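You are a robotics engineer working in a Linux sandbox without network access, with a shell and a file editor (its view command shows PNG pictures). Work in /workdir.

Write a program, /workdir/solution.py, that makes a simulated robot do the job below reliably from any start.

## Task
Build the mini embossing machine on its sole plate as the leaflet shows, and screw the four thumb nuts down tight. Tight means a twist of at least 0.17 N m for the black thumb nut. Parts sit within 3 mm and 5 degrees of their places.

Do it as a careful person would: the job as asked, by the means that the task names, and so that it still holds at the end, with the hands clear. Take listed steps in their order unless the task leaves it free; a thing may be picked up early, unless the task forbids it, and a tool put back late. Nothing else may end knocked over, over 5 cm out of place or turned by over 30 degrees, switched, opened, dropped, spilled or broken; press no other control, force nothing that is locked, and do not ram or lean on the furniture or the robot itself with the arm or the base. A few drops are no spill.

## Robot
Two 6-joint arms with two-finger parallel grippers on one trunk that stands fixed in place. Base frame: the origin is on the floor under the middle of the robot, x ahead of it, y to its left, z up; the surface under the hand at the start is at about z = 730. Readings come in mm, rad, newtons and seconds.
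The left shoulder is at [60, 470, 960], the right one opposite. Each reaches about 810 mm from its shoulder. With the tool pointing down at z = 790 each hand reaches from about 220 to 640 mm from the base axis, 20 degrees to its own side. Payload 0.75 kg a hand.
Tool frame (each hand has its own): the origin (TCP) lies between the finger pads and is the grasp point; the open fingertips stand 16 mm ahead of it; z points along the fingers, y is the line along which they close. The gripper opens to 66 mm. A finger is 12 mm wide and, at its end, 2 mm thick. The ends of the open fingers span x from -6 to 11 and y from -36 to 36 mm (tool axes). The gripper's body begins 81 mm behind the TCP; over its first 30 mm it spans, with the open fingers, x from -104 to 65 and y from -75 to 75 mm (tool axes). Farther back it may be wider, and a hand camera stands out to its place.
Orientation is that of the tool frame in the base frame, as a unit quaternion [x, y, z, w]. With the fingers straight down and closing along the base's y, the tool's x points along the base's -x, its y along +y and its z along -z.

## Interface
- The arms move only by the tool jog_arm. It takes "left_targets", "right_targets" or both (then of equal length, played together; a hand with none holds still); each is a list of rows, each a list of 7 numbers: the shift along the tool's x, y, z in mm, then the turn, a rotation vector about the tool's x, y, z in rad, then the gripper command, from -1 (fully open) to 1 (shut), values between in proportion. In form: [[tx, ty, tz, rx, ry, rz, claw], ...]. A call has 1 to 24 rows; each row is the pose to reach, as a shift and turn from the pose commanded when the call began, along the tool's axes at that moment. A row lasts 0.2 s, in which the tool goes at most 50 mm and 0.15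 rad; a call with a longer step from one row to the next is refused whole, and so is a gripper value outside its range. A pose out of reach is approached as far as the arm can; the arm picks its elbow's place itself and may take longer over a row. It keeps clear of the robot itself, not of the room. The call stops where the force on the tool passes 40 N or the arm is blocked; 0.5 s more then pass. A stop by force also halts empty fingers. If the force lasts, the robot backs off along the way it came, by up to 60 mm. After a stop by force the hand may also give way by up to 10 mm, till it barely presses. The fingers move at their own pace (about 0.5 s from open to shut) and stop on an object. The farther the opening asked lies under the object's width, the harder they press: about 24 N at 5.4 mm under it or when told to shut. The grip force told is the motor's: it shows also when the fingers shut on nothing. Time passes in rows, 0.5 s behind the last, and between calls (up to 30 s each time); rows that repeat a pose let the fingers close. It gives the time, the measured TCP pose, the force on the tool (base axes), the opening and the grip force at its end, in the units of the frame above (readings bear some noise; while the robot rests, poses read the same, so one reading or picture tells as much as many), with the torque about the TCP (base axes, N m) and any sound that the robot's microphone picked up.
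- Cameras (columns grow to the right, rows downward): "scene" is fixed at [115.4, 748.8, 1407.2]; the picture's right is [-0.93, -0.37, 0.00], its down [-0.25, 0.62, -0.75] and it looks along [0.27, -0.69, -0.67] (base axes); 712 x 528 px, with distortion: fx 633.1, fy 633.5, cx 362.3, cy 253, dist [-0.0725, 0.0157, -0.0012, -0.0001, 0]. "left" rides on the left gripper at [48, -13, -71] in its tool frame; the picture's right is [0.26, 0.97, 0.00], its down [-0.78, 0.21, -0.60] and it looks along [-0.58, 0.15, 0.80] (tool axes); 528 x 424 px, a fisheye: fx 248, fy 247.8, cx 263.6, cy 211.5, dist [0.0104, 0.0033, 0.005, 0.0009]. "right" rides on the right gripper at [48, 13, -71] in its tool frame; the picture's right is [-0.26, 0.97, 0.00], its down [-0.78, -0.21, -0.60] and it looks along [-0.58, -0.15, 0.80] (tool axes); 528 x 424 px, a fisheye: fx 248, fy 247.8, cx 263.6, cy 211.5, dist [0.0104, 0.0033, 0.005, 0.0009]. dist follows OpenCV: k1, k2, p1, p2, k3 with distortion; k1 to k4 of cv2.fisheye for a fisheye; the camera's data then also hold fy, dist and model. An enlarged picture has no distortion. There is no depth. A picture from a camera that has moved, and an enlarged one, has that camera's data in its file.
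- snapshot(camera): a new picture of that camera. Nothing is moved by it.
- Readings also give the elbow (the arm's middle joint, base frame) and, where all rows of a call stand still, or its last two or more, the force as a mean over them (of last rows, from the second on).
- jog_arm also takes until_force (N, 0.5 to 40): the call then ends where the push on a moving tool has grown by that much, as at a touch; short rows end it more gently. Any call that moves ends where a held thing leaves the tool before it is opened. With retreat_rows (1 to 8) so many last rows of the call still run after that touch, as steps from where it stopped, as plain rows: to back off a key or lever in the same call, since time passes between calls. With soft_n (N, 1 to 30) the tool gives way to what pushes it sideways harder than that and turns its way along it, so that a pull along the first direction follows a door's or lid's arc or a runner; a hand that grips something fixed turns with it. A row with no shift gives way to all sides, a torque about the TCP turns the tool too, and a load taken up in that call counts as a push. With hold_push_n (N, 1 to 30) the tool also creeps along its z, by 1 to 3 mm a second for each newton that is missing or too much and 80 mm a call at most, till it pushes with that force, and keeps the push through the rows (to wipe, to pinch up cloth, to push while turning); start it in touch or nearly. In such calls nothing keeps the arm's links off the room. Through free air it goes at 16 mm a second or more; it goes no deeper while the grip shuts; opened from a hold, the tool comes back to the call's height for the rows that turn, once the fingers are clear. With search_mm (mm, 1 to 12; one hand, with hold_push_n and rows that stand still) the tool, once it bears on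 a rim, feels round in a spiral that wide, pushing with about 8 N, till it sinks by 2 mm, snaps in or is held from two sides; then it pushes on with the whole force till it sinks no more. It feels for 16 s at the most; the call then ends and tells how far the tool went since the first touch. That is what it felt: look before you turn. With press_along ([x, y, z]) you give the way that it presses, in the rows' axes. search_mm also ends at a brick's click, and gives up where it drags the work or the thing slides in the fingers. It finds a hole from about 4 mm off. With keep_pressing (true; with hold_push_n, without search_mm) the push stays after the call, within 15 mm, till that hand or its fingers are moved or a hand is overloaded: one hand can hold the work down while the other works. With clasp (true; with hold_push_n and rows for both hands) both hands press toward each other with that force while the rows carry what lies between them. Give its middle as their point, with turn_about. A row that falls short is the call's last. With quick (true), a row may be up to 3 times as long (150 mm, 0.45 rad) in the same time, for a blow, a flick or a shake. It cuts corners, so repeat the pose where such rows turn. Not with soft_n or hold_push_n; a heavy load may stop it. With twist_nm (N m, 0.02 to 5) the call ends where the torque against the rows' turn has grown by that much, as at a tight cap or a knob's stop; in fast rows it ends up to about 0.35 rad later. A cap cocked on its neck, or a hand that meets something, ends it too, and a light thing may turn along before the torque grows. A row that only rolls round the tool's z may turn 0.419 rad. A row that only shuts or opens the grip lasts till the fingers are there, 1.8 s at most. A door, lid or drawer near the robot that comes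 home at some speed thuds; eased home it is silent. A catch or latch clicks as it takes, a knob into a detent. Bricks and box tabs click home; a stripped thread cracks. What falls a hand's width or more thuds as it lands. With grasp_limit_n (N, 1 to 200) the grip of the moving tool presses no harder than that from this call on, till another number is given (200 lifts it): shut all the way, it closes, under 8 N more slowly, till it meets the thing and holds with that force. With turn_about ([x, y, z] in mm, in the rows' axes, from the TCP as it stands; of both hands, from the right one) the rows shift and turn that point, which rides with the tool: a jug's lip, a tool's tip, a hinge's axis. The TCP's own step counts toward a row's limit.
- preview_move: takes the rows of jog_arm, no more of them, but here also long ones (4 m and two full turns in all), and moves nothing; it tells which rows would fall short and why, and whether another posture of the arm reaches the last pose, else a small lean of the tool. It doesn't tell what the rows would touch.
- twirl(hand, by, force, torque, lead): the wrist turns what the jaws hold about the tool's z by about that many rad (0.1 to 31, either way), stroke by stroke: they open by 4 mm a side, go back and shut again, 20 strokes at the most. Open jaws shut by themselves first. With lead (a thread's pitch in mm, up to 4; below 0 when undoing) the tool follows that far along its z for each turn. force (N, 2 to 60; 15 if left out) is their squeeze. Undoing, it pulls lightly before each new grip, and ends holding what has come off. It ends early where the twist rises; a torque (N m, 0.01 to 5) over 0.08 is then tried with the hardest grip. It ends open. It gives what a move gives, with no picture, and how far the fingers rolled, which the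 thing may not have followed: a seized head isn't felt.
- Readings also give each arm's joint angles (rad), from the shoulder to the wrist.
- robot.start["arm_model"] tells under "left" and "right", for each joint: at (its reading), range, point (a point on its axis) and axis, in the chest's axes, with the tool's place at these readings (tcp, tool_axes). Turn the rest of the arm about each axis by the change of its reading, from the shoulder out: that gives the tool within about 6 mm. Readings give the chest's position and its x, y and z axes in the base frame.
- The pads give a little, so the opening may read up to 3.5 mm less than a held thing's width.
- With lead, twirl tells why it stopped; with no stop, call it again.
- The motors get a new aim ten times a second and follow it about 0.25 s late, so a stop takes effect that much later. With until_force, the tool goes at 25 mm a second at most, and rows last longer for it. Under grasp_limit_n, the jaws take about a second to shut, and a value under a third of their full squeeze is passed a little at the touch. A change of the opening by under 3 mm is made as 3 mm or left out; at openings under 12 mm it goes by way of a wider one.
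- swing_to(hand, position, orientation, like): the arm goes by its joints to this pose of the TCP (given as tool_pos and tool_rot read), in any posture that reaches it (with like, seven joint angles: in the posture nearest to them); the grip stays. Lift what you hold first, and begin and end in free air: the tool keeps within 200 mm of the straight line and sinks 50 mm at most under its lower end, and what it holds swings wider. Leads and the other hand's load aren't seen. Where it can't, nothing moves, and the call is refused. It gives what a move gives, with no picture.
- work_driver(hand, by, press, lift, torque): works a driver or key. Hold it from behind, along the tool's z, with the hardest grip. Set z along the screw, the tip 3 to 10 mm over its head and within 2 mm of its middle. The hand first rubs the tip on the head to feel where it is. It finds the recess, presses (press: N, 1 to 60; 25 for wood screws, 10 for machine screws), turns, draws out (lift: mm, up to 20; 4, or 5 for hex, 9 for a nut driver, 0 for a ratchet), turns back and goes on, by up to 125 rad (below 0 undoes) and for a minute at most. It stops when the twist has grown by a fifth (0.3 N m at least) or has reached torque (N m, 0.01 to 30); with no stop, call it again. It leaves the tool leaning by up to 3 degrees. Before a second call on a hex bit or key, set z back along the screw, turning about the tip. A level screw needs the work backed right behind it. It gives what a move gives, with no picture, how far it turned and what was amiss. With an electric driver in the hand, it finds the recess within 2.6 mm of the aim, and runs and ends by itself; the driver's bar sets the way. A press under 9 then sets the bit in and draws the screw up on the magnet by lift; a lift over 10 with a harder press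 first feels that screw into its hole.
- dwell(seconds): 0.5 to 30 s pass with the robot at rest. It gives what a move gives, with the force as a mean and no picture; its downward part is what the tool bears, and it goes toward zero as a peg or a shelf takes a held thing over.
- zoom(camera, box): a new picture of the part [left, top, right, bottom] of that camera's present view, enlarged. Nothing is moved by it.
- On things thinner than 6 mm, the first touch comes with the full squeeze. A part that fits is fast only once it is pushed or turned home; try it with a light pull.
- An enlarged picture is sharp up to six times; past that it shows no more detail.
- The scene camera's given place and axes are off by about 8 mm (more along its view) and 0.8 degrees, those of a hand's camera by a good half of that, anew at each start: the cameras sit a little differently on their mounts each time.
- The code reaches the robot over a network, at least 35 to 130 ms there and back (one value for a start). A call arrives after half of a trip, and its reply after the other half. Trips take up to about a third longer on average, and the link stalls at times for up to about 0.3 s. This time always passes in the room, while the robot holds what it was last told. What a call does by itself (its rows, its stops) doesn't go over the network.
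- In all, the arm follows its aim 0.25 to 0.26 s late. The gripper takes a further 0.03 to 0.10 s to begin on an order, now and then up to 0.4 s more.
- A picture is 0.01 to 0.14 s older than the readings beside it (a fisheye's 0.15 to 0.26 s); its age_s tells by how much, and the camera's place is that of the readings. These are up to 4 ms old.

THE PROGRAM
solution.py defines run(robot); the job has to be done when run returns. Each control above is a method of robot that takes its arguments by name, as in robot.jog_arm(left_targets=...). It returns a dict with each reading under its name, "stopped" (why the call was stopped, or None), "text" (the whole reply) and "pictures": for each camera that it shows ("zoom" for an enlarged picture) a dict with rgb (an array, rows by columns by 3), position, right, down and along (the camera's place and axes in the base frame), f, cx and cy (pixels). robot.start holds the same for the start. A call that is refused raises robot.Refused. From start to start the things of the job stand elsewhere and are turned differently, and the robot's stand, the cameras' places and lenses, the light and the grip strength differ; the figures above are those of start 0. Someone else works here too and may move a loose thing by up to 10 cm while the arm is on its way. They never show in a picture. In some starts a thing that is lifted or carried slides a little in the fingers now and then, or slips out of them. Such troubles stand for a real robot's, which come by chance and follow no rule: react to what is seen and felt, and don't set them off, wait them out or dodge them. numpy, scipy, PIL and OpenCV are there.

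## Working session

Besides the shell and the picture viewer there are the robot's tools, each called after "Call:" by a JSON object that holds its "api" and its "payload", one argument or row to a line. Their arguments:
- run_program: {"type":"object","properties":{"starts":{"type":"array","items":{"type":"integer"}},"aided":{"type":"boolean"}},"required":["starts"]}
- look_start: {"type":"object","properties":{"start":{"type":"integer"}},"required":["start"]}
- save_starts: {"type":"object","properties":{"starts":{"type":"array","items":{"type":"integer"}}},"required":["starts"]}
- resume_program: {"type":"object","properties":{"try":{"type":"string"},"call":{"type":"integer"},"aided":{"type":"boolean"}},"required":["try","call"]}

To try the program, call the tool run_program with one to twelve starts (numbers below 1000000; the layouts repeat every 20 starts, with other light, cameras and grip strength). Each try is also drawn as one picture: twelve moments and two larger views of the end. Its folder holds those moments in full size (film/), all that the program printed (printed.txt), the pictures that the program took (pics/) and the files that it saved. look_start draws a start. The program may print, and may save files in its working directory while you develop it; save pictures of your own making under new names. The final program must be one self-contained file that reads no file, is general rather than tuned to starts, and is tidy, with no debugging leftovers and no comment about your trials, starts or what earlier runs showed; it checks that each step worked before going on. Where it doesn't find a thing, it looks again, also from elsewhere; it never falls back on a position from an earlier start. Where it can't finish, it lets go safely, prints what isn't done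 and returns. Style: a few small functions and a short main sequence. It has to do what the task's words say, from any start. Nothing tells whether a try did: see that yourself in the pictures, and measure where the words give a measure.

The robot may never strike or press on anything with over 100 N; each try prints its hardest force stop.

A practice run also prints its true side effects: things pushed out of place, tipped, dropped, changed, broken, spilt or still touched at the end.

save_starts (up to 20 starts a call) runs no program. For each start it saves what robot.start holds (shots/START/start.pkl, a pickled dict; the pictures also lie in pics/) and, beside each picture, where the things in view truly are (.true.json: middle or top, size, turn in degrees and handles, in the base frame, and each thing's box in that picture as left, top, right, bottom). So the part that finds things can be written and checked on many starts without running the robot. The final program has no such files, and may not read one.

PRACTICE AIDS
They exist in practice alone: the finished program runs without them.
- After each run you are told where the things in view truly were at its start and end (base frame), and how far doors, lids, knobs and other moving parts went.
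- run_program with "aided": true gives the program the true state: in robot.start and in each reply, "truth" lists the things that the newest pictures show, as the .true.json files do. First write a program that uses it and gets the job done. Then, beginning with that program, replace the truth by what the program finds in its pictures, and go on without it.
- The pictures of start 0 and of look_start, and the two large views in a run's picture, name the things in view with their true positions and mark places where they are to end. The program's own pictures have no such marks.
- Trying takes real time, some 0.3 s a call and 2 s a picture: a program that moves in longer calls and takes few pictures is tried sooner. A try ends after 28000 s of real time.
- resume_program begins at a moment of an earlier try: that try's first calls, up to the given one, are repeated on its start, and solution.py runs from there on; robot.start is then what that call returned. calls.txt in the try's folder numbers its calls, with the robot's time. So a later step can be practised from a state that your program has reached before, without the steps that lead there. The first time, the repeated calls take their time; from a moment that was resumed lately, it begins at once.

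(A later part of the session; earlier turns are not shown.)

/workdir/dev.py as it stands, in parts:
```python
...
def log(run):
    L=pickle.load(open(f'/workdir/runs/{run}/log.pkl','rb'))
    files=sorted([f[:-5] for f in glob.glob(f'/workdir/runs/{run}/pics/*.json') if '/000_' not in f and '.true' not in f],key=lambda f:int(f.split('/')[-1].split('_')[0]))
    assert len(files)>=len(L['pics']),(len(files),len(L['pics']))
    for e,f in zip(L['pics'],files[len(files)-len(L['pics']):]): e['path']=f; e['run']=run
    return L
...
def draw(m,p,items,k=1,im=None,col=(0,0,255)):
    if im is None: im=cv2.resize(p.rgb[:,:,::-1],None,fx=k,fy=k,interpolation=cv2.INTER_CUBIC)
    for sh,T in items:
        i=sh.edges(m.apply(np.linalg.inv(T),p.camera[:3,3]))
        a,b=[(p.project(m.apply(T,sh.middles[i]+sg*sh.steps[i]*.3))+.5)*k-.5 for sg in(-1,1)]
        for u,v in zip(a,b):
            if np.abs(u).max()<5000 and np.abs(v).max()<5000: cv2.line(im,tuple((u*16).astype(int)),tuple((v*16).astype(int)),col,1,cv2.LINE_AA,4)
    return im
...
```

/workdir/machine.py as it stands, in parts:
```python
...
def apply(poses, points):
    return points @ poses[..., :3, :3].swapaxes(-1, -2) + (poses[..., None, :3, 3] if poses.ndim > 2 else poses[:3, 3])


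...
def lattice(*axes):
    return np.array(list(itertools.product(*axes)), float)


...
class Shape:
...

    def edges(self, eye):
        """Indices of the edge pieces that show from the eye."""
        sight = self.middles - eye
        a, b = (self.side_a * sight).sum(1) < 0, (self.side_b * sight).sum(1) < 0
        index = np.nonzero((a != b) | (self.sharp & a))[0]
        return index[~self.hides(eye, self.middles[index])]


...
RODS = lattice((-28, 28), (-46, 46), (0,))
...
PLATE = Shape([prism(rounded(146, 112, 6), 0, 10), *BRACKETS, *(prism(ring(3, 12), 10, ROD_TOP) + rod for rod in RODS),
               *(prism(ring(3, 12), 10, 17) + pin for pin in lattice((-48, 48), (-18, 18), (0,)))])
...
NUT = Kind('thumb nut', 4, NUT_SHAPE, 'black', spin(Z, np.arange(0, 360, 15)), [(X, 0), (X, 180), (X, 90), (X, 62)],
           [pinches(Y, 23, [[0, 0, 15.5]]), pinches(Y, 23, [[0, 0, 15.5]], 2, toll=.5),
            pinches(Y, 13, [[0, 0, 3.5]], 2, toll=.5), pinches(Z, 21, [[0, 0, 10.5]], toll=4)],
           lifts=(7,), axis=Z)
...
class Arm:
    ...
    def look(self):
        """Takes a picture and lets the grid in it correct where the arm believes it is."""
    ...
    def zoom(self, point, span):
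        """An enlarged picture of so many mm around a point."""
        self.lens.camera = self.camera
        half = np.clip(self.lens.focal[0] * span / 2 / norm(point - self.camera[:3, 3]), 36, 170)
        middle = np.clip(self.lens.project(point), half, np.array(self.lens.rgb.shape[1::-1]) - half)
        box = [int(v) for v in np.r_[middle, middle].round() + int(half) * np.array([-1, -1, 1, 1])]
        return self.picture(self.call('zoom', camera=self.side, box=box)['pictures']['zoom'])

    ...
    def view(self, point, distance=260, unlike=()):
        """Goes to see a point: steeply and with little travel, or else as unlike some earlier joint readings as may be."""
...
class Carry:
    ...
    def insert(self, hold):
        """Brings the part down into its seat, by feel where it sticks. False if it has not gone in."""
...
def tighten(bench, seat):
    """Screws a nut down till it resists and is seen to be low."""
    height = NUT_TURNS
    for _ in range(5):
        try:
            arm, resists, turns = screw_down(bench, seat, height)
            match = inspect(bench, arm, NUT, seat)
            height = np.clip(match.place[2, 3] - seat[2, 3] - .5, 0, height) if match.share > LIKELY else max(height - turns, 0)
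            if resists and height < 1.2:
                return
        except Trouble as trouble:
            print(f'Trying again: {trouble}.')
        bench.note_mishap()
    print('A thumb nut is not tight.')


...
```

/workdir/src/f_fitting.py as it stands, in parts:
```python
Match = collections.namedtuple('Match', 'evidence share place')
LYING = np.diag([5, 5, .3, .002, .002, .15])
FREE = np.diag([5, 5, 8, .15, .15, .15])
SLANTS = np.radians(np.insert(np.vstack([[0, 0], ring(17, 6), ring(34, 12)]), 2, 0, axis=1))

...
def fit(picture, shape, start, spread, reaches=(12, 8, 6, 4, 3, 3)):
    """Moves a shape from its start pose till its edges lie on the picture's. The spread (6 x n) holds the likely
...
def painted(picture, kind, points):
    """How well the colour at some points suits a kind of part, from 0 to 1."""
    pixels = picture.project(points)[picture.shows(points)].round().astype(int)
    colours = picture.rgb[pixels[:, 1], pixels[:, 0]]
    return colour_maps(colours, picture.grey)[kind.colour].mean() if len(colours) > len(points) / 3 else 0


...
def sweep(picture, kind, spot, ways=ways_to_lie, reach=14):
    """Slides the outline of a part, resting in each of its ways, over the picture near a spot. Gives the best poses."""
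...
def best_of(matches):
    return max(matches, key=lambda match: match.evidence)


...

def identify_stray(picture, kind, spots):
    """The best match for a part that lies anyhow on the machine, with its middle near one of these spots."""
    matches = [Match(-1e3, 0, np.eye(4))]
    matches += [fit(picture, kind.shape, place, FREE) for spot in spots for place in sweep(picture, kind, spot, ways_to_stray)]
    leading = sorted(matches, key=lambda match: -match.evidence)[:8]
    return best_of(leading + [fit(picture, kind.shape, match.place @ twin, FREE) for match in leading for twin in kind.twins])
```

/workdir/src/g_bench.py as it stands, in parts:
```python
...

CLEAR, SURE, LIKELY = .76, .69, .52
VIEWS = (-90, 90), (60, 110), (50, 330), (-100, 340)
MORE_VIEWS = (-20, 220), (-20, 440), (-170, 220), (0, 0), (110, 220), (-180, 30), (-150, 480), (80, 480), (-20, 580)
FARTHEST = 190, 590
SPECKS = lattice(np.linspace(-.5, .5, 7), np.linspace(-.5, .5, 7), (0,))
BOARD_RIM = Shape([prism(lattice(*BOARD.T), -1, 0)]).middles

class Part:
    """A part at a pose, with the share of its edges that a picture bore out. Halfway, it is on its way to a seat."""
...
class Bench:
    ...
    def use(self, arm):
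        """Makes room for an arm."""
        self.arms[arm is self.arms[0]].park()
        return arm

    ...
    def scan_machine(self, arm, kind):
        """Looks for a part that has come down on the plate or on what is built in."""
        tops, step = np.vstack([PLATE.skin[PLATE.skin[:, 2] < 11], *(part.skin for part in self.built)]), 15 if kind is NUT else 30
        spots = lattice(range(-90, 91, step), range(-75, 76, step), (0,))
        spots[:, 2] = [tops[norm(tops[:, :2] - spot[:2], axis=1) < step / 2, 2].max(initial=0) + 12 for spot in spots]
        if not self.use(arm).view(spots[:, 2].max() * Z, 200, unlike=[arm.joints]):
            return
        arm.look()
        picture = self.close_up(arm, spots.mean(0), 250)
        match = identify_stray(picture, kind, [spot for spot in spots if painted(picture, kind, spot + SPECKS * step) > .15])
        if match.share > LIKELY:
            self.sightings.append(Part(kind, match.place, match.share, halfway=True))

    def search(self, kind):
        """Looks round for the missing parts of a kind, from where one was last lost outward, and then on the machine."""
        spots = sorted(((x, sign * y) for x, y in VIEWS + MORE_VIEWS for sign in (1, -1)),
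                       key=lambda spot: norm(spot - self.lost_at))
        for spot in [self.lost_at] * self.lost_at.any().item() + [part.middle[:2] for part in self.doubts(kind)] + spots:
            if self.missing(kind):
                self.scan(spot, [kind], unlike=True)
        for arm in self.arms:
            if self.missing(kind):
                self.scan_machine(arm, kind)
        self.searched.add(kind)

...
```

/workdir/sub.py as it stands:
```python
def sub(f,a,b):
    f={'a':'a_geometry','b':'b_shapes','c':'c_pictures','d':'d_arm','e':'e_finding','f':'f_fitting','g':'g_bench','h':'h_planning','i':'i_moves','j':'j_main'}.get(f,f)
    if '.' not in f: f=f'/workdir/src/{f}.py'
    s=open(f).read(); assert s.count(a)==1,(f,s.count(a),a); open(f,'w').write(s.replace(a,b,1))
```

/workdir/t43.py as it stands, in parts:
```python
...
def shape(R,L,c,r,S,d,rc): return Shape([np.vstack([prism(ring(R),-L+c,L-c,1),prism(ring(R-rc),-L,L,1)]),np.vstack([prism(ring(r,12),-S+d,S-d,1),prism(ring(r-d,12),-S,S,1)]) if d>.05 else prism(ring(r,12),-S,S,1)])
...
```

Call:
{"api": "run_program", "payload": {
  "starts": [200,201,202,203,204,205,206,207,208,217],
  "aided": true
}}

```text
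start 200: the program ran to its end; ended at 2980 s after 1597 calls; force stops 0; side effects: none; picture: runs/036_start200/film.png
truly, at the start (base frame, mm): teal bearing block middle [291.0, 74.0, 757.0], turned -5.0 degrees; teal bearing block middle [495.0, -109.0, 757.0], turned 17.0 degrees; cream bearing block middle [515.0, 108.0, 768.0], turned -50.0 degrees; cream bearing block middle [379.0, 215.0, 768.0], turned 155.0 degrees; orange bearing block middle [530.0, 201.0, 759.0], turned -26.0 degrees; orange bearing block middle [409.0, 311.0, 759.0], turned -7.0 degrees; plain steel roller middle [506.0, -245.0, 769.0], turned -90.0 degrees; roller with crank middle [435.0, -261.0, 780.0], turned -90.0 degrees; cream feed bed middle [537.0, 308.0, 762.0], turned -135.0 degrees; cream feed bed middle [371.0, 404.0, 754.0], turned 86.0 degrees; teal machine hood middle [315.0, -170.0, 768.0], turned -90.0 degrees; black thumb nut middle [342.0, -401.0, 740.0], turned 149.0 degrees; black thumb nut middle [410.0, -397.0, 740.0], turned 100.0 degrees; black thumb nut middle [394.0, -214.0, 757.0], turned -91.0 degrees; black thumb nut middle [338.0, -349.0, 757.0], turned 78.0 degrees; sole plate middle [415.0, 5.0, 802.0], turned -90.0 degrees
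truly, at the end (base frame, mm): teal bearing block middle [414.0, 51.0, 767.0], turned 90.0 degrees; teal bearing block middle [414.0, -41.0, 767.0], turned -90.0 degrees; cream bearing block middle [414.0, -40.0, 798.0], turned -90.0 degrees; cream bearing block middle [415.0, 52.0, 798.0], turned -90.0 degrees; orange bearing block middle [530.0, 201.0, 759.0], turned -26.0 degrees; orange bearing block middle [409.0, 311.0, 759.0], turned -7.0 degrees; plain steel roller middle [414.0, 5.0, 777.0], turned -90.0 degrees; roller with crank middle [588.0, -111.0, 740.0], turned -99.0 degrees; cream feed bed middle [373.0, 5.0, 772.0], turned 91.0 degrees; cream feed bed middle [456.0, 5.0, 772.0], turned -90.0 degrees; teal machine hood middle [315.0, -170.0, 768.0], turned -90.0 degrees; black thumb nut middle [342.0, -401.0, 740.0], turned 149.0 degrees; black thumb nut middle [410.0, -397.0, 740.0], turned 100.0 degrees; black thumb nut middle [394.0, -214.0, 757.0], turned -91.0 degrees; black thumb nut middle [338.0, -349.0, 757.0], turned 78.0 degrees; yellow t-shirt middle [585.0, 516.0, 758.0], its own corners (two of the hem, then the upper outer ends) [[648.0, 498.0, 732.0], [619.0, 585.0, 732.0], [589.0, 612.0, 731.0], [629.0, 434.0, 731.0]], the middle of its top edge [485.0, 537.0, 732.0], 21% lying open
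Stopped: the roller with crank could not be built in. Not built in: hood, orange bearing block, thumb nut, roller with crank.
sim 2980
real 4083 cpu 1137

start 201: the program ran to its end; ended at 3617 s after 1936 calls; force stops 0; side effects: none; picture: runs/036_start201/film.png
truly, at the start (base frame, mm): teal bearing block middle [364.0, 160.0, 757.0], turned 112.0 degrees; teal bearing block middle [627.0, 9.0, 757.0], turned 166.0 degrees; cream bearing block middle [590.0, 85.0, 768.0], turned 96.0 degrees; cream bearing block middle [492.0, 221.0, 768.0], turned -51.0 degrees; orange bearing block middle [516.0, 375.0, 756.0], turned -1.0 degrees; orange bearing block middle [418.0, 283.0, 759.0], turned 89.0 degrees; plain steel roller middle [606.0, -245.0, 769.0], turned -90.0 degrees; roller with crank middle [535.0, -261.0, 780.0], turned -90.0 degrees; cream feed bed middle [631.0, 280.0, 762.0], turned 7.0 degrees; cream feed bed middle [407.0, 397.0, 753.0], turned -3.0 degrees; teal machine hood middle [415.0, -170.0, 768.0], turned -90.0 degrees; black thumb nut middle [495.0, -315.0, 757.0], turned -13.0 degrees; black thumb nut middle [541.0, -382.0, 742.0], turned 155.0 degrees; black thumb nut middle [490.0, -360.0, 757.0], turned 96.0 degrees; black thumb nut middle [439.0, -412.0, 740.0], turned 173.0 degrees; sole plate middle [515.0, 5.0, 802.0], turned -90.0 degrees
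truly, at the end (base frame, mm): teal bearing block middle [515.0, 51.0, 767.0], turned -90.0 degrees; teal bearing block middle [515.0, -41.0, 767.0], turned 90.0 degrees; cream bearing block middle [515.0, -41.0, 798.0], turned -90.0 degrees; cream bearing block middle [515.0, 51.0, 798.0], turned -91.0 degrees; orange bearing block middle [516.0, 375.0, 756.0], turned -1.0 degrees; orange bearing block middle [418.0, 283.0, 759.0], turned 89.0 degrees; plain steel roller middle [515.0, 6.0, 777.0], turned -90.0 degrees; roller with crank middle [665.0, -95.0, 750.0], turned -169.0 degrees; cream feed bed middle [557.0, 5.0, 772.0], turned -90.0 degrees; cream feed bed middle [474.0, 5.0, 772.0], turned 90.0 degrees; teal machine hood middle [415.0, -171.0, 768.0], turned -88.0 degrees; black thumb nut middle [495.0, -315.0, 757.0], turned -13.0 degrees; black thumb nut middle [541.0, -382.0, 742.0], turned 155.0 degrees; black thumb nut middle [490.0, -360.0, 757.0], turned 96.0 degrees; black thumb nut middle [439.0, -412.0, 740.0], turned 173.0 degrees; yellow t-shirt middle [685.0, 516.0, 758.0], its own corners (two of the hem, then the upper outer ends) [[748.0, 498.0, 732.0], [719.0, 585.0, 732.0], [689.0, 612.0, 731.0], [729.0, 434.0, 731.0]], the middle of its top edge [585.0, 537.0, 732.0], 21% lying open
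Stopped: the roller with crank could not be built in. Not built in: hood, orange bearing block, thumb nut, roller with crank.
sim 3617
real 4964 cpu 1459

start 202: the program ran to its end; ended at 2814 s after 1488 calls; force stops 0; side effects: none; picture: runs/036_start202/film.png
truly, at the start (base frame, mm): teal bearing block middle [388.0, 131.0, 757.0], turned -18.0 degrees; teal bearing block middle [560.0, -80.0, 757.0], turned -91.0 degrees; cream bearing block middle [639.0, 50.0, 768.0], turned -167.0 degrees; cream bearing block middle [399.0, 308.0, 768.0], turned 61.0 degrees; orange bearing block middle [605.0, 365.0, 759.0], turned 96.0 degrees; orange bearing block middle [678.0, 248.0, 737.0], turned -1.0 degrees; plain steel roller middle [606.0, -245.0, 769.0], turned -90.0 degrees; roller with crank middle [535.0, -261.0, 780.0], turned -90.0 degrees; cream feed bed middle [526.0, 285.0, 762.0], turned -87.0 degrees; cream feed bed middle [499.0, 373.0, 762.0], turned 16.0 degrees; teal machine hood middle [415.0, -170.0, 768.0], turned -90.0 degrees; black thumb nut middle [615.0, -333.0, 757.0], turned 158.0 degrees; black thumb nut middle [498.0, -341.0, 757.0], turned 176.0 degrees; black thumb nut middle [471.0, -385.0, 740.0], turned 115.0 degrees; black thumb nut middle [550.0, -364.0, 757.0], turned -74.0 degrees; sole plate middle [515.0, 5.0, 802.0], turned -90.0 degrees
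truly, at the end (base frame, mm): teal bearing block middle [514.0, 52.0, 767.0], turned -90.0 degrees; teal bearing block middle [514.0, -41.0, 767.0], turned -90.0 degrees; cream bearing block middle [514.0, -41.0, 798.0], turned -90.0 degrees; cream bearing block middle [514.0, 52.0, 798.0], turned -90.0 degrees; orange bearing block middle [605.0, 365.0, 759.0], turned 96.0 degrees; plain steel roller middle [513.0, 4.0, 776.0], turned 90.0 degrees; roller with crank middle [519.0, -26.0, 806.0], turned -99.0 degrees; cream feed bed middle [473.0, 5.0, 772.0], turned 90.0 degrees; cream feed bed middle [556.0, 5.0, 772.0], turned -90.0 degrees; teal machine hood middle [415.0, -170.0, 768.0], turned -90.0 degrees; black thumb nut middle [615.0, -333.0, 757.0], turned 158.0 degrees; black thumb nut middle [498.0, -341.0, 757.0], turned 176.0 degrees; black thumb nut middle [471.0, -385.0, 740.0], turned 115.0 degrees; black thumb nut middle [550.0, -364.0, 757.0], turned -74.0 degrees; yellow t-shirt middle [685.0, 516.0, 758.0], its own corners (two of the hem, then the upper outer ends) [[748.0, 498.0, 732.0], [719.0, 585.0, 732.0], [689.0, 612.0, 731.0], [729.0, 434.0, 731.0]], the middle of its top edge [585.0, 537.0, 732.0], 21% lying open; sole plate middle [515.0, 5.0, 802.0], turned -90.0 degrees
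Stopped: the roller with crank could not be built in. Not built in: hood, orange bearing block, thumb nut, roller with crank.
sim 2814
real 3791 cpu 1044

start 203: the program ran to its end; ended at 1356 s after 902 calls; force stops 0; side effects: none; picture: runs/036_start203/film.png
truly, at the start (base frame, mm): teal bearing block middle [298.0, -103.0, 757.0], turned 12.0 degrees; teal bearing block middle [493.0, -188.0, 757.0], turned 78.0 degrees; cream bearing block middle [558.0, 74.0, 768.0], turned 106.0 degrees; cream bearing block middle [337.0, 239.0, 768.0], turned -99.0 degrees; orange bearing block middle [467.0, 273.0, 759.0], turned 160.0 degrees; orange bearing block middle [380.0, 145.0, 759.0], turned -90.0 degrees; plain steel roller middle [556.0, -295.0, 769.0], turned -90.0 degrees; roller with crank middle [485.0, -311.0, 780.0], turned -90.0 degrees; cream feed bed middle [465.0, 143.0, 762.0], turned -174.0 degrees; cream feed bed middle [389.0, 375.0, 745.0], turned 22.0 degrees; teal machine hood middle [365.0, -220.0, 768.0], turned -90.0 degrees; black thumb nut middle [378.0, -444.0, 740.0], turned 76.0 degrees; black thumb nut middle [382.0, -398.0, 757.0], turned -151.0 degrees; black thumb nut middle [327.0, -479.0, 740.0], turned -42.0 degrees; black thumb nut middle [347.0, -350.0, 757.0], turned -153.0 degrees; sole plate middle [465.0, -45.0, 802.0], turned -90.0 degrees
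truly, at the end (base frame, mm): teal bearing block middle [465.0, 1.0, 767.0], turned -90.0 degrees; teal bearing block middle [464.0, -90.0, 767.0], turned 90.0 degrees; cream bearing block middle [464.0, -91.0, 798.0], turned -91.0 degrees; cream bearing block middle [465.0, 1.0, 798.0], turned 90.0 degrees; orange bearing block middle [464.0, 2.0, 831.0], turned -90.0 degrees; orange bearing block middle [464.0, -91.0, 831.0], turned -91.0 degrees; plain steel roller middle [464.0, -44.0, 776.0], turned -90.0 degrees; roller with crank middle [464.0, -62.0, 802.0], turned -91.0 degrees; cream feed bed middle [505.0, -44.0, 772.0], turned -90.0 degrees; cream feed bed middle [424.0, -44.0, 772.0], turned 89.0 degrees; teal machine hood middle [310.0, 82.0, 760.0], turned 20.0 degrees; black thumb nut middle [378.0, -444.0, 740.0], turned 76.0 degrees; black thumb nut middle [382.0, -398.0, 757.0], turned -151.0 degrees; black thumb nut middle [327.0, -479.0, 740.0], turned -42.0 degrees; black thumb nut middle [347.0, -350.0, 757.0], turned -153.0 degrees; yellow t-shirt middle [635.0, 466.0, 758.0], its own corners (two of the hem, then the upper outer ends) [[698.0, 448.0, 732.0], [669.0, 535.0, 732.0], [639.0, 562.0, 731.0], [679.0, 384.0, 731.0]], the middle of its top edge [535.0, 487.0, 732.0], 21% lying open
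Stopped: the hood could not be built in. Not built in: hood, thumb nut.
sim 1356
real 1849 cpu 158

start 204: the program ran to its end; ended at 3418 s after 1747 calls; force stops 0; side effects: none; picture: runs/036_start204/film.png
truly, at the start (base frame, mm): teal bearing block middle [384.0, -71.0, 757.0], turned 147.0 degrees; teal bearing block middle [604.0, -196.0, 757.0], turned 43.0 degrees; cream bearing block middle [585.0, 40.0, 768.0], turned -90.0 degrees; cream bearing block middle [386.0, 213.0, 768.0], turned 26.0 degrees; orange bearing block middle [397.0, 121.0, 759.0], turned -51.0 degrees; orange bearing block middle [484.0, 303.0, 752.0], turned 21.0 degrees; plain steel roller middle [606.0, -345.0, 769.0], turned -90.0 degrees; roller with crank middle [535.0, -361.0, 780.0], turned -90.0 degrees; cream feed bed middle [588.0, 270.0, 762.0], turned -173.0 degrees; cream feed bed middle [464.0, 204.0, 762.0], turned -79.0 degrees; teal machine hood middle [415.0, -270.0, 768.0], turned -90.0 degrees; black thumb nut middle [577.0, -544.0, 740.0], turned 134.0 degrees; black thumb nut middle [457.0, -403.0, 757.0], turned 107.0 degrees; black thumb nut middle [378.0, -442.0, 757.0], turned -170.0 degrees; black thumb nut middle [463.0, -502.0, 740.0], turned -50.0 degrees; sole plate middle [515.0, -95.0, 802.0], turned -90.0 degrees
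truly, at the end (base frame, mm): teal bearing block middle [514.0, -50.0, 767.0], turned 90.0 degrees; teal bearing block middle [515.0, -141.0, 767.0], turned -90.0 degrees; cream bearing block middle [515.0, -141.0, 798.0], turned 90.0 degrees; cream bearing block middle [515.0, -50.0, 798.0], turned 90.0 degrees; orange bearing block middle [515.0, -141.0, 831.0], turned -90.0 degrees; orange bearing block middle [515.0, -49.0, 831.0], turned -90.0 degrees; roller with crank middle [515.0, -111.0, 802.0], turned -90.0 degrees; cream feed bed middle [474.0, -95.0, 772.0], turned 90.0 degrees; cream feed bed middle [555.0, -96.0, 772.0], turned -90.0 degrees; teal machine hood middle [515.0, -95.0, 855.0], turned 90.0 degrees; black thumb nut middle [543.0, -141.0, 865.0], turned -155.0 degrees; black thumb nut middle [457.0, -403.0, 757.0], turned 107.0 degrees; black thumb nut middle [378.0, -442.0, 757.0], turned -170.0 degrees; black thumb nut middle [543.0, -49.0, 865.0], turned -151.0 degrees; yellow t-shirt middle [685.0, 416.0, 758.0], its own corners (two of the hem, then the upper outer ends) [[748.0, 398.0, 732.0], [719.0, 485.0, 732.0], [689.0, 512.0, 731.0], [729.0, 334.0, 731.0]], the middle of its top edge [585.0, 437.0, 732.0], 21% lying open; sole plate middle [515.0, -95.0, 802.0], turned -90.0 degrees
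sim 3418
real 5522 cpu 1746

start 205: the program ran to its end; ended at 1155 s after 799 calls; force stops 1, the hardest at 40 N; side effects: none; picture: runs/036_start205/film.png
truly, at the start (base frame, mm): teal bearing block middle [319.0, 152.0, 757.0], turned -130.0 degrees; teal bearing block middle [630.0, -267.0, 737.0], turned 179.0 degrees; cream bearing block middle [548.0, 101.0, 768.0], turned -100.0 degrees; cream bearing block middle [367.0, 403.0, 751.0], turned 120.0 degrees; orange bearing block middle [326.0, 291.0, 759.0], turned 150.0 degrees; orange bearing block middle [435.0, 368.0, 759.0], turned -7.0 degrees; plain steel roller middle [556.0, -245.0, 769.0], turned -90.0 degrees; roller with crank middle [485.0, -261.0, 780.0], turned -90.0 degrees; cream feed bed middle [503.0, 359.0, 762.0], turned -104.0 degrees; cream feed bed middle [433.0, 271.0, 762.0], turned 147.0 degrees; teal machine hood middle [365.0, -170.0, 768.0], turned -90.0 degrees; black thumb nut middle [432.0, -423.0, 740.0], turned 52.0 degrees; black thumb nut middle [310.0, -401.0, 740.0], turned 104.0 degrees; black thumb nut middle [563.0, -329.0, 757.0], turned -54.0 degrees; black thumb nut middle [436.0, -318.0, 757.0], turned -156.0 degrees; sole plate middle [465.0, 5.0, 802.0], turned -90.0 degrees
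truly, at the end (base frame, mm): teal bearing block middle [464.0, 51.0, 767.0], turned -90.0 degrees; teal bearing block middle [464.0, -41.0, 767.0], turned 90.0 degrees; cream bearing block middle [464.0, -41.0, 798.0], turned -90.0 degrees; cream bearing block middle [465.0, 51.0, 798.0], turned -90.0 degrees; orange bearing block middle [464.0, -41.0, 831.0], turned -90.0 degrees; orange bearing block middle [464.0, 51.0, 831.0], turned -90.0 degrees; plain steel roller middle [464.0, 6.0, 776.0], turned 90.0 degrees; roller with crank middle [462.0, -10.0, 802.0], turned -91.0 degrees; cream feed bed middle [423.0, 5.0, 772.0], turned 90.0 degrees; cream feed bed middle [506.0, 5.0, 772.0], turned -90.0 degrees; teal machine hood middle [345.0, -75.0, 760.0], turned 76.0 degrees; black thumb nut middle [432.0, -423.0, 740.0], turned 52.0 degrees; black thumb nut middle [310.0, -401.0, 740.0], turned 104.0 degrees; black thumb nut middle [561.0, -329.0, 757.0], turned -54.0 degrees; black thumb nut middle [434.0, -318.0, 757.0], turned -157.0 degrees; yellow t-shirt middle [635.0, 516.0, 758.0], its own corners (two of the hem, then the upper outer ends) [[698.0, 498.0, 732.0], [669.0, 585.0, 732.0], [639.0, 612.0, 731.0], [679.0, 434.0, 731.0]], the middle of its top edge [535.0, 537.0, 732.0], 21% lying open
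Stopped: the hood could not be built in. Not built in: hood, thumb nut.
sim 1155
real 1499 cpu 134

start 206: the program ran to its end; ended at 948 s after 713 calls; force stops 0; side effects: none; picture: runs/036_start206/film.png
truly, at the start (base frame, mm): teal bearing block middle [344.0, 58.0, 757.0], turned -54.0 degrees; teal bearing block middle [624.0, -298.0, 740.0], turned 167.0 degrees; cream bearing block middle [591.0, 134.0, 768.0], turned -11.0 degrees; cream bearing block middle [332.0, 234.0, 768.0], turned 106.0 degrees; orange bearing block middle [452.0, 254.0, 759.0], turned 178.0 degrees; orange bearing block middle [380.0, 195.0, 759.0], turned -90.0 degrees; plain steel roller middle [556.0, -245.0, 769.0], turned -90.0 degrees; roller with crank middle [485.0, -261.0, 780.0], turned -90.0 degrees; cream feed bed middle [467.0, 405.0, 749.0], turned -165.0 degrees; cream feed bed middle [328.0, 393.0, 757.0], turned 110.0 degrees; teal machine hood middle [365.0, -170.0, 768.0], turned -90.0 degrees; black thumb nut middle [322.0, -396.0, 740.0], turned -170.0 degrees; black thumb nut middle [539.0, -357.0, 757.0], turned -170.0 degrees; black thumb nut middle [401.0, -412.0, 740.0], turned -91.0 degrees; black thumb nut middle [344.0, -293.0, 757.0], turned 135.0 degrees; sole plate middle [465.0, 5.0, 802.0], turned -90.0 degrees
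truly, at the end (base frame, mm): teal bearing block middle [464.0, 51.0, 767.0], turned 90.0 degrees; teal bearing block middle [464.0, -42.0, 767.0], turned 90.0 degrees; cream bearing block middle [464.0, -42.0, 798.0], turned 90.0 degrees; cream bearing block middle [464.0, 50.0, 798.0], turned -90.0 degrees; orange bearing block middle [465.0, 51.0, 831.0], turned 90.0 degrees; orange bearing block middle [465.0, -41.0, 831.0], turned 90.0 degrees; roller with crank middle [465.0, -12.0, 802.0], turned -90.0 degrees; cream feed bed middle [424.0, 5.0, 772.0], turned 90.0 degrees; cream feed bed middle [506.0, 5.0, 772.0], turned -90.0 degrees; teal machine hood middle [465.0, 5.0, 855.0], turned 90.0 degrees; black thumb nut middle [426.0, 138.0, 758.0], turned 21.0 degrees; black thumb nut middle [493.0, -41.0, 865.0], turned 76.0 degrees; black thumb nut middle [493.0, 51.0, 865.0], turned 136.0 degrees; black thumb nut middle [344.0, -293.0, 757.0], turned 135.0 degrees; yellow t-shirt middle [635.0, 516.0, 758.0], its own corners (two of the hem, then the upper outer ends) [[698.0, 498.0, 732.0], [669.0, 585.0, 732.0], [639.0, 612.0, 731.0], [679.0, 434.0, 731.0]], the middle of its top edge [535.0, 537.0, 732.0], 21% lying open; sole plate middle [465.0, 5.0, 802.0], turned -90.0 degrees
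sim 948
real 1471 cpu 106

start 207: the program ran to its end; ended at 1308 s after 944 calls; force stops 1, the hardest at 40 N; side effects: none; picture: runs/036_start207/film.png
truly, at the start (base frame, mm): teal bearing block middle [364.0, 159.0, 757.0], turned 19.0 degrees; teal bearing block middle [676.0, -296.0, 737.0], turned 15.0 degrees; cream bearing block middle [543.0, 139.0, 768.0], turned 145.0 degrees; cream bearing block middle [574.0, 249.0, 768.0], turned -117.0 degrees; orange bearing block middle [641.0, 307.0, 759.0], turned -167.0 degrees; orange bearing block middle [469.0, 361.0, 759.0], turned 30.0 degrees; plain steel roller middle [606.0, -245.0, 769.0], turned -90.0 degrees; roller with crank middle [535.0, -261.0, 780.0], turned -90.0 degrees; cream feed bed middle [563.0, 351.0, 762.0], turned 55.0 degrees; cream feed bed middle [387.0, 339.0, 762.0], turned 173.0 degrees; teal machine hood middle [415.0, -170.0, 768.0], turned -90.0 degrees; black thumb nut middle [479.0, -401.0, 740.0], turned -158.0 degrees; black thumb nut middle [606.0, -352.0, 757.0], turned -139.0 degrees; black thumb nut middle [422.0, -292.0, 757.0], turned 87.0 degrees; black thumb nut middle [422.0, -401.0, 740.0], turned 21.0 degrees; sole plate middle [515.0, 5.0, 802.0], turned -90.0 degrees
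truly, at the end (base frame, mm): teal bearing block middle [514.0, 51.0, 767.0], turned -90.0 degrees; teal bearing block middle [514.0, -41.0, 767.0], turned 90.0 degrees; cream bearing block middle [515.0, -41.0, 798.0], turned -90.0 degrees; cream bearing block middle [515.0, 51.0, 798.0], turned -90.0 degrees; orange bearing block middle [515.0, -41.0, 831.0], turned -90.0 degrees; orange bearing block middle [515.0, 51.0, 831.0], turned -89.0 degrees; plain steel roller middle [514.0, 6.0, 776.0], turned -90.0 degrees; roller with crank middle [515.0, -10.0, 802.0], turned -90.0 degrees; cream feed bed middle [474.0, 4.0, 772.0], turned 90.0 degrees; cream feed bed middle [556.0, 5.0, 772.0], turned -90.0 degrees; teal machine hood middle [516.0, 4.0, 855.0], turned -90.0 degrees; black thumb nut middle [543.0, 51.0, 865.0], turned 158.0 degrees; black thumb nut middle [606.0, -352.0, 757.0], turned -139.0 degrees; black thumb nut middle [422.0, -292.0, 757.0], turned 87.0 degrees; black thumb nut middle [543.0, -41.0, 865.0], turned -15.0 degrees; yellow t-shirt middle [685.0, 516.0, 758.0], its own corners (two of the hem, then the upper outer ends) [[748.0, 498.0, 732.0], [719.0, 585.0, 732.0], [689.0, 612.0, 731.0], [729.0, 434.0, 731.0]], the middle of its top edge [585.0, 537.0, 732.0], 21% lying open
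sim 1308
real 2143 cpu 208

start 208: the program ran to its end; ended at 2690 s after 1615 calls; force stops 1, the hardest at 40 N; side effects: none; picture: runs/036_start208/film.png
truly, at the start (base frame, mm): teal bearing block middle [269.0, 23.0, 757.0], turned -9.0 degrees; teal bearing block middle [477.0, -209.0, 757.0], turned 83.0 degrees; cream bearing block middle [523.0, -9.0, 768.0], turned -21.0 degrees; cream bearing block middle [323.0, 124.0, 768.0], turned 85.0 degrees; orange bearing block middle [485.0, 95.0, 759.0], turned -90.0 degrees; orange bearing block middle [533.0, 233.0, 759.0], turned 162.0 degrees; plain steel roller middle [506.0, -345.0, 769.0], turned -90.0 degrees; roller with crank middle [435.0, -361.0, 780.0], turned -90.0 degrees; cream feed bed middle [454.0, 210.0, 762.0], turned -70.0 degrees; cream feed bed middle [338.0, 304.0, 754.0], turned 109.0 degrees; teal machine hood middle [315.0, -270.0, 768.0], turned -90.0 degrees; black thumb nut middle [388.0, -308.0, 757.0], turned 111.0 degrees; black thumb nut middle [311.0, -423.0, 757.0], turned -87.0 degrees; black thumb nut middle [344.0, -485.0, 740.0], turned -73.0 degrees; black thumb nut middle [400.0, -490.0, 740.0], turned 121.0 degrees; sole plate middle [415.0, -95.0, 802.0], turned -90.0 degrees
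truly, at the end (base frame, mm): teal bearing block middle [414.0, -141.0, 767.0], turned -90.0 degrees; teal bearing block middle [414.0, -49.0, 767.0], turned -90.0 degrees; cream bearing block middle [414.0, -141.0, 805.0], turned 90.0 degrees; cream bearing block middle [272.0, -128.0, 754.0], turned 47.0 degrees; orange bearing block middle [485.0, 95.0, 759.0], turned -90.0 degrees; orange bearing block middle [533.0, 233.0, 759.0], turned 162.0 degrees; plain steel roller middle [394.0, -94.0, 781.0], turned -91.0 degrees; roller with crank middle [435.0, -361.0, 780.0], turned -90.0 degrees; cream feed bed middle [455.0, -95.0, 772.0], turned -90.0 degrees; cream feed bed middle [312.0, -87.0, 765.0], turned 87.0 degrees; teal machine hood middle [315.0, -270.0, 768.0], turned -90.0 degrees; black thumb nut middle [388.0, -308.0, 757.0], turned 111.0 degrees; black thumb nut middle [311.0, -423.0, 757.0], turned -87.0 degrees; black thumb nut middle [344.0, -485.0, 740.0], turned -73.0 degrees; black thumb nut middle [400.0, -490.0, 740.0], turned 121.0 degrees; yellow t-shirt middle [585.0, 416.0, 758.0], its own corners (two of the hem, then the upper outer ends) [[648.0, 398.0, 732.0], [619.0, 485.0, 732.0], [589.0, 512.0, 731.0], [629.0, 334.0, 731.0]], the middle of its top edge [485.0, 437.0, 732.0], 21% lying open
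Stopped: the cream bearing block could not be built in. Not built in: hood, orange bearing block, thumb nut, roller with crank, cream bearing block.
sim 2690
real 4211 cpu 565

start 217: the program ran to its end; ended at 476 s after 377 calls; force stops 0; side effects: none; picture: runs/036_start217/film.png
truly, at the start (base frame, mm): teal bearing block middle [298.0, 76.0, 757.0], turned -10.0 degrees; teal bearing block middle [504.0, -101.0, 757.0], turned -39.0 degrees; cream bearing block middle [556.0, 114.0, 768.0], turned 14.0 degrees; cream bearing block middle [368.0, 226.0, 768.0], turned 95.0 degrees; orange bearing block middle [529.0, 356.0, 759.0], turned 107.0 degrees; orange bearing block middle [563.0, 188.0, 760.0], turned -102.0 degrees; plain steel roller middle [556.0, -245.0, 769.0], turned -90.0 degrees; roller with crank middle [485.0, -261.0, 780.0], turned -90.0 degrees; cream feed bed middle [486.0, 262.0, 762.0], turned 126.0 degrees; cream feed bed middle [328.0, 362.0, 762.0], turned -119.0 degrees; teal machine hood middle [365.0, -170.0, 768.0], turned -90.0 degrees; black thumb nut middle [384.0, -387.0, 740.0], turned 35.0 degrees; black thumb nut middle [376.0, -267.0, 757.0], turned 150.0 degrees; black thumb nut middle [295.0, -412.0, 740.0], turned 41.0 degrees; sole plate middle [465.0, 5.0, 802.0], turned -90.0 degrees; embossing machine board middle [440.0, 5.0, 764.0], turned -90.0 degrees
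truly, at the end (base frame, mm): teal bearing block middle [465.0, 52.0, 767.0], turned -90.0 degrees; teal bearing block middle [465.0, -40.0, 767.0], turned -90.0 degrees; cream bearing block middle [587.0, 119.0, 768.0], turned 84.0 degrees; cream bearing block middle [368.0, 226.0, 768.0], turned 95.0 degrees; orange bearing block middle [529.0, 356.0, 759.0], turned 107.0 degrees; orange bearing block middle [563.0, 188.0, 760.0], turned -102.0 degrees; plain steel roller middle [643.0, 26.0, 741.0], turned 92.0 degrees; roller with crank middle [485.0, -261.0, 780.0], turned -90.0 degrees; cream feed bed middle [486.0, 262.0, 762.0], turned 126.0 degrees; cream feed bed middle [328.0, 362.0, 762.0], turned -119.0 degrees; teal machine hood middle [365.0, -170.0, 768.0], turned -90.0 degrees; black thumb nut middle [384.0, -387.0, 740.0], turned 35.0 degrees; black thumb nut middle [376.0, -267.0, 757.0], turned 150.0 degrees; black thumb nut middle [493.0, -477.0, 740.0], turned 22.0 degrees; black thumb nut middle [295.0, -412.0, 740.0], turned 41.0 degrees; yellow t-shirt middle [635.0, 516.0, 758.0], its own corners (two of the hem, then the upper outer ends) [[698.0, 498.0, 732.0], [669.0, 585.0, 732.0], [639.0, 612.0, 731.0], [679.0, 434.0, 731.0]], the middle of its top edge [535.0, 537.0, 732.0], 21% lying open
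Stopped: the plain roller could not be built in. Not built in: hood, orange bearing block, thumb nut, roller with crank, plain roller, feed bed, cream bearing block.
sim 476
real 592 cpu 72
```

```bash
cd /workdir && for d in runs/036_*; do echo == $d; grep -h 'DROP\|STRAY\|SAY' $d/log.txt | grep -v 'slipped out' | sed 's/Trying again: //; s/ t=[0-9]*//; s/bearing block//; s/\.0\([],]\)/\1/g' | awk '{k=$2$3$4; c[k]++; if($2=="DROP"){delete c}; if(c[k]<=2) print}' | cut -c1-175; done
```

```text
== runs/036_start200
[168] DROP teal  [-45.   8.]
[244] DROP plain roller [7. 3.]
[322] STRAY plain roller [([9, -1, 32], 17, np.float64(0.87))] truth [([9, -1, 34], -89, 9)] cpu 38
[327] SAY no grasp takes the plain roller to its seat.
[372] DROP feed bed [-61. -14.]
[424] SAY the feed bed does not sit in its place.
[534] STRAY feed bed [([-52, 1, 34], 27, np.float64(0.78))] truth [([-52, 1, 33], 90, 27), ([-172, 54, 15], 30, 180)] cpu 71
[678] DROP cream  [-7.  0.]
[800] STRAY cream  [([-3, 4, 60], 1, np.float64(0.95))] truth [([100, 103, 21], -50, 0), ([-3, 4, 61], -89, 0)] cpu 43
[892] DROP roller with crank [ 40. -50.]
[977] STRAY roller with crank [([4, -5, 44], 35, np.float64(0.74))] truth [([173, -116, -7], -99, 85)] cpu 97
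[981] SAY the roller with crank is not where it was seen.
[1066] STRAY roller with crank [([-6, 7, 41], 33, np.float64(0.75))] truth [([173, -116, -7], -99, 85)] cpu 95
[1081] SAY the fingers missed the roller with crank.
[1168] SAY the roller with crank is not where it was seen.
[1329] SAY no grasp takes the roller with crank to its seat.
[1493] SAY no grasp takes the roller with crank to its seat.
[1508] SAY the fingers missed the roller with crank.
[1596] SAY Stopped: the roller with crank could not be built in. Not built in: hood, orange , thumb nut, roller with crank.
== runs/036_start201
[319] DROP plain roller [-2. 10.]
[424] STRAY plain roller [([22, -1, 23], 33, np.float64(0.93))] truth [([22, -1, 26], 117, 95)] cpu 37
[530] STRAY plain roller [([21, -1, 24], 7, np.float64(0.93))] truth [([22, -1, 26], 117, 95)] cpu 43
[530] SAY no grasp takes the plain roller to its seat.
[635] SAY no grasp takes the plain roller to its seat.
[862] DROP feed bed [  3. -38.]
[982] STRAY feed bed [([-22, 0, 55], 1, np.float64(0.76))] truth [([-21, 1, 55], -116, 1), ([-41, -1, 25], 91, 0)] cpu 84
[1102] DROP cream  [-48. -55.]
[1161] DROP roller with crank [ 40. -27.]
[1244] STRAY roller with crank [([10, -6, 42], 41, np.float64(0.75))] truth [([150, -100, 3], -169, 72)] cpu 77
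[1249] SAY the roller with crank is not where it was seen.
[1337] STRAY roller with crank [([15, -7, 41], 53, np.float64(0.78))] truth [([150, -100, 3], -169, 72)] cpu 83
[1423] SAY no grasp takes the roller with crank to its seat.
[1505] SAY no grasp takes the roller with crank to its seat.
[1680] SAY the roller with crank is not where it was seen.
[1935] SAY Stopped: the roller with crank could not be built in. Not built in: hood, orange , thumb nut, roller with crank.
== runs/036_start202
[285] DROP feed bed [-8. 35.]
[500] DROP cream  [-28.  -7.]
[630] STRAY cream  [([-30, -5, 61], 2, np.float64(0.96))] truth [([-29, -6, 61], -86, 0), ([-1, 47, 51], -90, 0)] cpu 42
[685] DROP roller with crank [  3. -17.]
[771] STRAY roller with crank [([-12, 5, 57], 77, np.float64(0.84))] truth [([4, -31, 59], -99, 33)] cpu 82
[861] STRAY roller with crank [([-12, 5, 57], 77, np.float64(0.83))] truth [([4, -31, 59], -99, 33)] cpu 72
[861] SAY no grasp takes the roller with crank to its seat.
[951] SAY no grasp takes the roller with crank to its seat.
[1487] SAY Stopped: the roller with crank could not be built in. Not built in: hood, orange , thumb nut, roller with crank.
== runs/036_start203
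[444] DROP cream  [-22. -45.]
[506] DROP roller with crank [-38. -20.]
[644] DROP orange  [-44. -42.]
[718] SAY the hood is not where it was seen.
[734] DROP hood [-41.  51.]
[816] STRAY hood [] truth [([-155, 127, 13], 20, 151)] cpu 0
[821] STRAY hood [] truth [([-155, 127, 13], 20, 151)] cpu 0
[901] SAY Stopped: the hood could not be built in. Not built in: hood, thumb nut.
== runs/036_start204
[222] SAY the teal  is not where it was seen.
[536] DROP roller with crank [ 5. 34.]
[618] STRAY roller with crank [([71, -34, 44], 98, np.float64(0.55))] truth [([-2, 63, 40], -85, 44)] cpu 73
[623] STRAY roller with crank [([-3, 8, 43], 25, np.float64(0.7))] truth [([-2, 63, 40], -85, 44)] cpu 81
[710] SAY no grasp takes the roller with crank to its seat.
[798] SAY no grasp takes the roller with crank to its seat.
[1419] DROP orange  [-39. -54.]
[1474] DROP hood [-42. -49.]
[1558] DROP thumb nut [-10. -49.]
[1666] STRAY thumb nut [([-13, -51, 111], 2, np.float64(0.89))] truth [([-12, -50, 112], -90, 0), ([-58, -308, 10], 107, 0), ([-137, -347, 10], -170, 0), ([-52, -407, -7], -50
== runs/036_start205
[184] SAY the teal  is not where it was seen.
[495] DROP orange  [-38.  36.]
[524] SAY what the right hand holds does not come up.
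[578] DROP hood [-43.  -9.]
[635] SAY the fingers missed the hood.
[668] SAY the fingers missed the hood.
[798] SAY Stopped: the hood could not be built in. Not built in: hood, thumb nut.
== runs/036_start206
[495] DROP hood [ 55. -43.]
[626] DROP thumb nut [-58.  36.]
== runs/036_start207
[191] SAY the fingers missed the teal .
[247] SAY the fingers missed the teal .
[254] SAY the teal  is not where it was seen.
[258] SAY the teal  is not where it was seen.
[718] DROP thumb nut [-30.  18.]
[843] STRAY thumb nut [([-29, 11, 114], 3, np.float64(0.88))] truth [([-36, -406, -7], -158, 0), ([91, -357, 10], -139, 0), ([-93, -297, 10], 87, 0), ([-29, 11, 112], 9, 0)] c
== runs/036_start208
[219] DROP teal  [ 25. -32.]
[312] STRAY teal  [([20, 12, 19], 90, np.float64(0.96))] truth [([-1, -47, 20], -90, 0), ([20, 11, 17], -71, 90)] cpu 10
[390] DROP plain roller [ 7. 47.]
[482] STRAY plain roller [([6, 48, 39], 30, np.float64(0.81))] truth [([6, 49, 41], 90, 7)] cpu 40
[647] DROP feed bed [-32. -39.]
[765] STRAY feed bed [([-2, -2, 71], 91, np.float64(0.83))] truth [([-3, -3, 69], 179, 90), ([-42, 0, 25], 90, 0)] cpu 73
[917] SAY the cream  does not sit in its place.
[955] SAY the cream  does not sit in its place.
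[972] DROP cream  [-40. -45.]
[1028] SAY the cream  does not sit in its place.
[1073] SAY the cream  does not sit in its place.
[1614] SAY Stopped: the cream  could not be built in. Not built in: hood, orange bearing block, thumb nut, roller with crank, cream bearing block.
== runs/036_start217
[344] DROP plain roller [50. 25.]
[355] SAY no grasp takes the plain roller to its seat.
[358] SAY no grasp takes the plain roller to its seat.
[376] SAY Stopped: the plain roller could not be built in. Not built in: hood, orange , thumb nut, roller with crank, plain roller, feed bed, cream bearing block.
```

```bash
cd /workdir && export OPENBLAS_NUM_THREADS=1 && grep -h DROP runs/036_*/log.txt | wc -l && cat > /tmp/e2.py <<'EOF'
import sys; sys.path.insert(0,'/workdir')
from sub import sub
s=open('/workdir/src/f_fitting.py').read(); s=s[:s.index('\n\ndef identify_stray')]
s+='''

def identify_stray(picture, kind, machine):
    """The best match, or None, for a part that lies anyhow on the machine's shapes and does not reach into them."""
    def refine(starts):
        matches = sorted((fit(picture, kind.shape, place, FREE) for place in starts), key=lambda match: -match.evidence)
        return list(itertools.islice(filter(possible, matches), 8))

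    def possible(match):
        inside = sum(shape.encloses(apply(inv(place) @ match.place, kind.shape.skin)) for shape, place in machine)
        return match.share > LIKELY and inside.mean() < .02

    tops = np.vstack([apply(place, shape.skin) for shape, place in machine])
    tops, step = tops[KDTree(RODS[:, :2]).query(tops[:, :2])[0] > 4], 15 if kind is NUT else 30
    spots = lattice(range(-90, 91, step), range(-75, 76, step), (0,))
    spots[:, 2] = [tops[norm(tops[:, :2] - spot[:2], axis=1) < step / 2, 2].max(initial=0) + 12 for spot in spots]
    leading = refine(place for spot in spots if painted(picture, kind, spot + SPECKS * step) > .15
                     for place in sweep(picture, kind, spot, ways_to_stray))
    matches = leading + refine(match.place @ twin for match in leading for twin in kind.twins)
    return best_of(matches) if matches else None
'''
open('/workdir/src/f_fitting.py','w').write(s)
sub('g',"SPECKS = lattice(np.linspace(-.5, .5, 7), np.linspace(-.5, .5, 7), (0,))\n","")
sub('g',"CLEAR, SURE, LIKELY = .76, .69, .52\n","")
sub('f',"LYING = np.diag(","CLEAR, SURE, LIKELY = .76, .69, .52\nLYING = np.diag(")
sub('f',"SLANTS = ","SPECKS = lattice(np.linspace(-.5, .5, 7), np.linspace(-.5, .5, 7), (0,))\nSLANTS = ")
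sub('b','''    def edges(self, eye):''','''    def encloses(self, points):
        """Which points lie well inside the shape."""
        return np.any([(points @ planes[:, :3].T + planes[:, 3]).max(1) < -3 for planes in self.planes], axis=0)

    def edges(self, eye):''')
s=open('/workdir/src/g_bench.py').read()
a=s.index("        tops, step = np.vstack([PLATE.skin"); b=s.index("    def search(self, kind)")
s=s[:a]+'''        machine = [(PLATE, np.eye(4)), *((part.kind.shape, part.place) for part in self.built)]
        top = max([10, *(part.middle[2] for part in self.built)]) + 20
        if self.use(arm).view(top * Z, 200, unlike=[arm.joints]):
            arm.look()
            picture = arm.zoom(top / 2 * Z, 250)
            picture.blockers += machine
            match = identify_stray(picture, kind, machine)
            if match and match.share > SURE:
                self.sightings.append(Part(kind, match.place, match.share, halfway=True))

'''+s[b:]
open('/workdir/src/g_bench.py','w').write(s)
EOF
python3 /tmp/e2.py && python3 dev.py && cat > t80.py <<'EOF'
import dev,sys,glob,time,numpy as np,machine as m,cv2
from tools_montage import montage
runs=sys.argv[2:]; out=[];lab=[]
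for run in runs:
    seen=0
    for e in dev.log(run)['pics']:
        if 'want' not in e: continue
        seen+=1
        key=(e['want'].name); 
        if lab.count((run,key))>=2: continue
        lab.append((run,key))
        p=dev.picture(m,e); mach=[(m.PLATE,np.eye(4))]+[(k.shape,T) for k,T in e['built']]; p.blockers+=mach
        t=time.time(); r=m.identify_stray(p,e['want'],mach)
        tr=min(e['truth'],key=lambda t:np.linalg.norm(np.array(t[0])-(m.apply(r.place,e['want'].shape.middle) if r else 0))) if e['truth'] else None
        print(run[4:],e['file'],key,r and (m.apply(r.place,e['want'].shape.middle).round(),round(float(r.share),2),round(float(r.evidence))),tr,round(time.time()-t),flush=True)
        cv2.imwrite(f"tmp/stray_{run[9:]}_{e['file']}.png",dev.draw(m,p,[(e['want'].shape,r.place)] if r else []))
EOF
rm -f tmp/stray_*; (python3 t80.py x 036_start200 036_start202 036_start203 036_start207 > tmp/a.txt 2>&1 &  python3 t80.py x 036_start201 036_start204 036_start208 > tmp/b.txt 2>&1; wait); cat tmp/a.txt tmp/b.txt
```

```text
30
Still running in the background as job /tmp/bash_jobs.1000/9e09f9bd9dac (pid 12726).
```

```bash
cd /workdir && for i in $(seq 55); do [ -f /tmp/bash_jobs.1000/9e09f9bd9dac/rc ] && break; sleep 10; done; cat tmp/a.txt tmp/b.txt
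```

```text
start200 322_zoom plain roller (array([ 9., -1., 32.]), 0.87, 135) ([9.0, -1.0, 34.0], -89.0, 9) 42
start200 534_zoom feed bed (array([-52.,   1.,  34.]), 0.78, 267) ([-52.0, 1.0, 33.0], 90.0, 27) 67
start200 800_zoom cream bearing block (array([-3.,  5., 60.]), 0.95, 173) ([-3.0, 4.0, 61.0], -89.0, 0) 46
start200 977_zoom roller with crank (array([-16., -22.,  79.]), 0.56, 49) ([173.0, -116.0, -7.0], -99.0, 85) 84
start200 1066_zoom roller with crank (array([  1., -38.,  91.]), 0.55, 53) ([173.0, -116.0, -7.0], -99.0, 85) 84
start202 630_zoom cream bearing block (array([-30.,  -5.,  61.]), 0.96, 176) ([-29.0, -6.0, 61.0], -86.0, 0) 43
start202 771_zoom roller with crank (array([17., 37., 91.]), 0.57, 45) ([4.0, -31.0, 59.0], -99.0, 33) 79
start202 861_zoom roller with crank (array([ -2., -30.,  58.]), 0.7, 138) ([4.0, -31.0, 59.0], -99.0, 33) 81
start203 816_zoom hood None ([-155.0, 127.0, 13.0], 20.0, 151) 0
start203 821_zoom hood None ([-155.0, 127.0, 13.0], 20.0, 151) 0
start207 843_zoom thumb nut (array([-29.,  11., 114.]), 0.88, 54) ([-29.0, 11.0, 112.0], 9.0, 0) 66
start201 424_zoom plain roller (array([22., -1., 23.]), 0.93, 127) ([22.0, -1.0, 26.0], 117.0, 95) 40
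start201 530_zoom plain roller (array([21., -1., 24.]), 0.93, 139) ([22.0, -1.0, 26.0], 117.0, 95) 41
start201 982_zoom feed bed (array([-22.,   0.,  55.]), 0.76, 255) ([-21.0, 1.0, 55.0], -116.0, 1) 70
start201 1244_zoom roller with crank (array([-31., -64.,  88.]), 0.6, 60) ([150.0, -100.0, 3.0], -169.0, 72) 78
start201 1337_zoom roller with crank (array([-34., -61.,  75.]), 0.58, 63) ([150.0, -100.0, 3.0], -169.0, 72) 79
start204 618_zoom roller with crank (array([-48., -39.,  82.]), 0.57, 37) ([-2.0, 63.0, 40.0], -85.0, 44) 71
start204 623_zoom roller with crank (array([ 3., 17., 50.]), 0.65, 81) ([-2.0, 63.0, 40.0], -85.0, 44) 85
start204 1666_zoom thumb nut (array([-13., -51., 111.]), 0.89, 66) ([-12.0, -50.0, 112.0], -90.0, 0) 70
start208 312_zoom teal bearing block (array([20., 12., 19.]), 0.96, 115) ([20.0, 11.0, 17.0], -71.0, 90) 11
start208 482_zoom plain roller (array([ 6., 48., 39.]), 0.81, 97) ([6.0, 49.0, 41.0], 90.0, 7) 42
start208 765_zoom feed bed (array([-2., -2., 71.]), 0.83, 157) ([-3.0, -3.0, 69.0], 179.0, 90) 72
```

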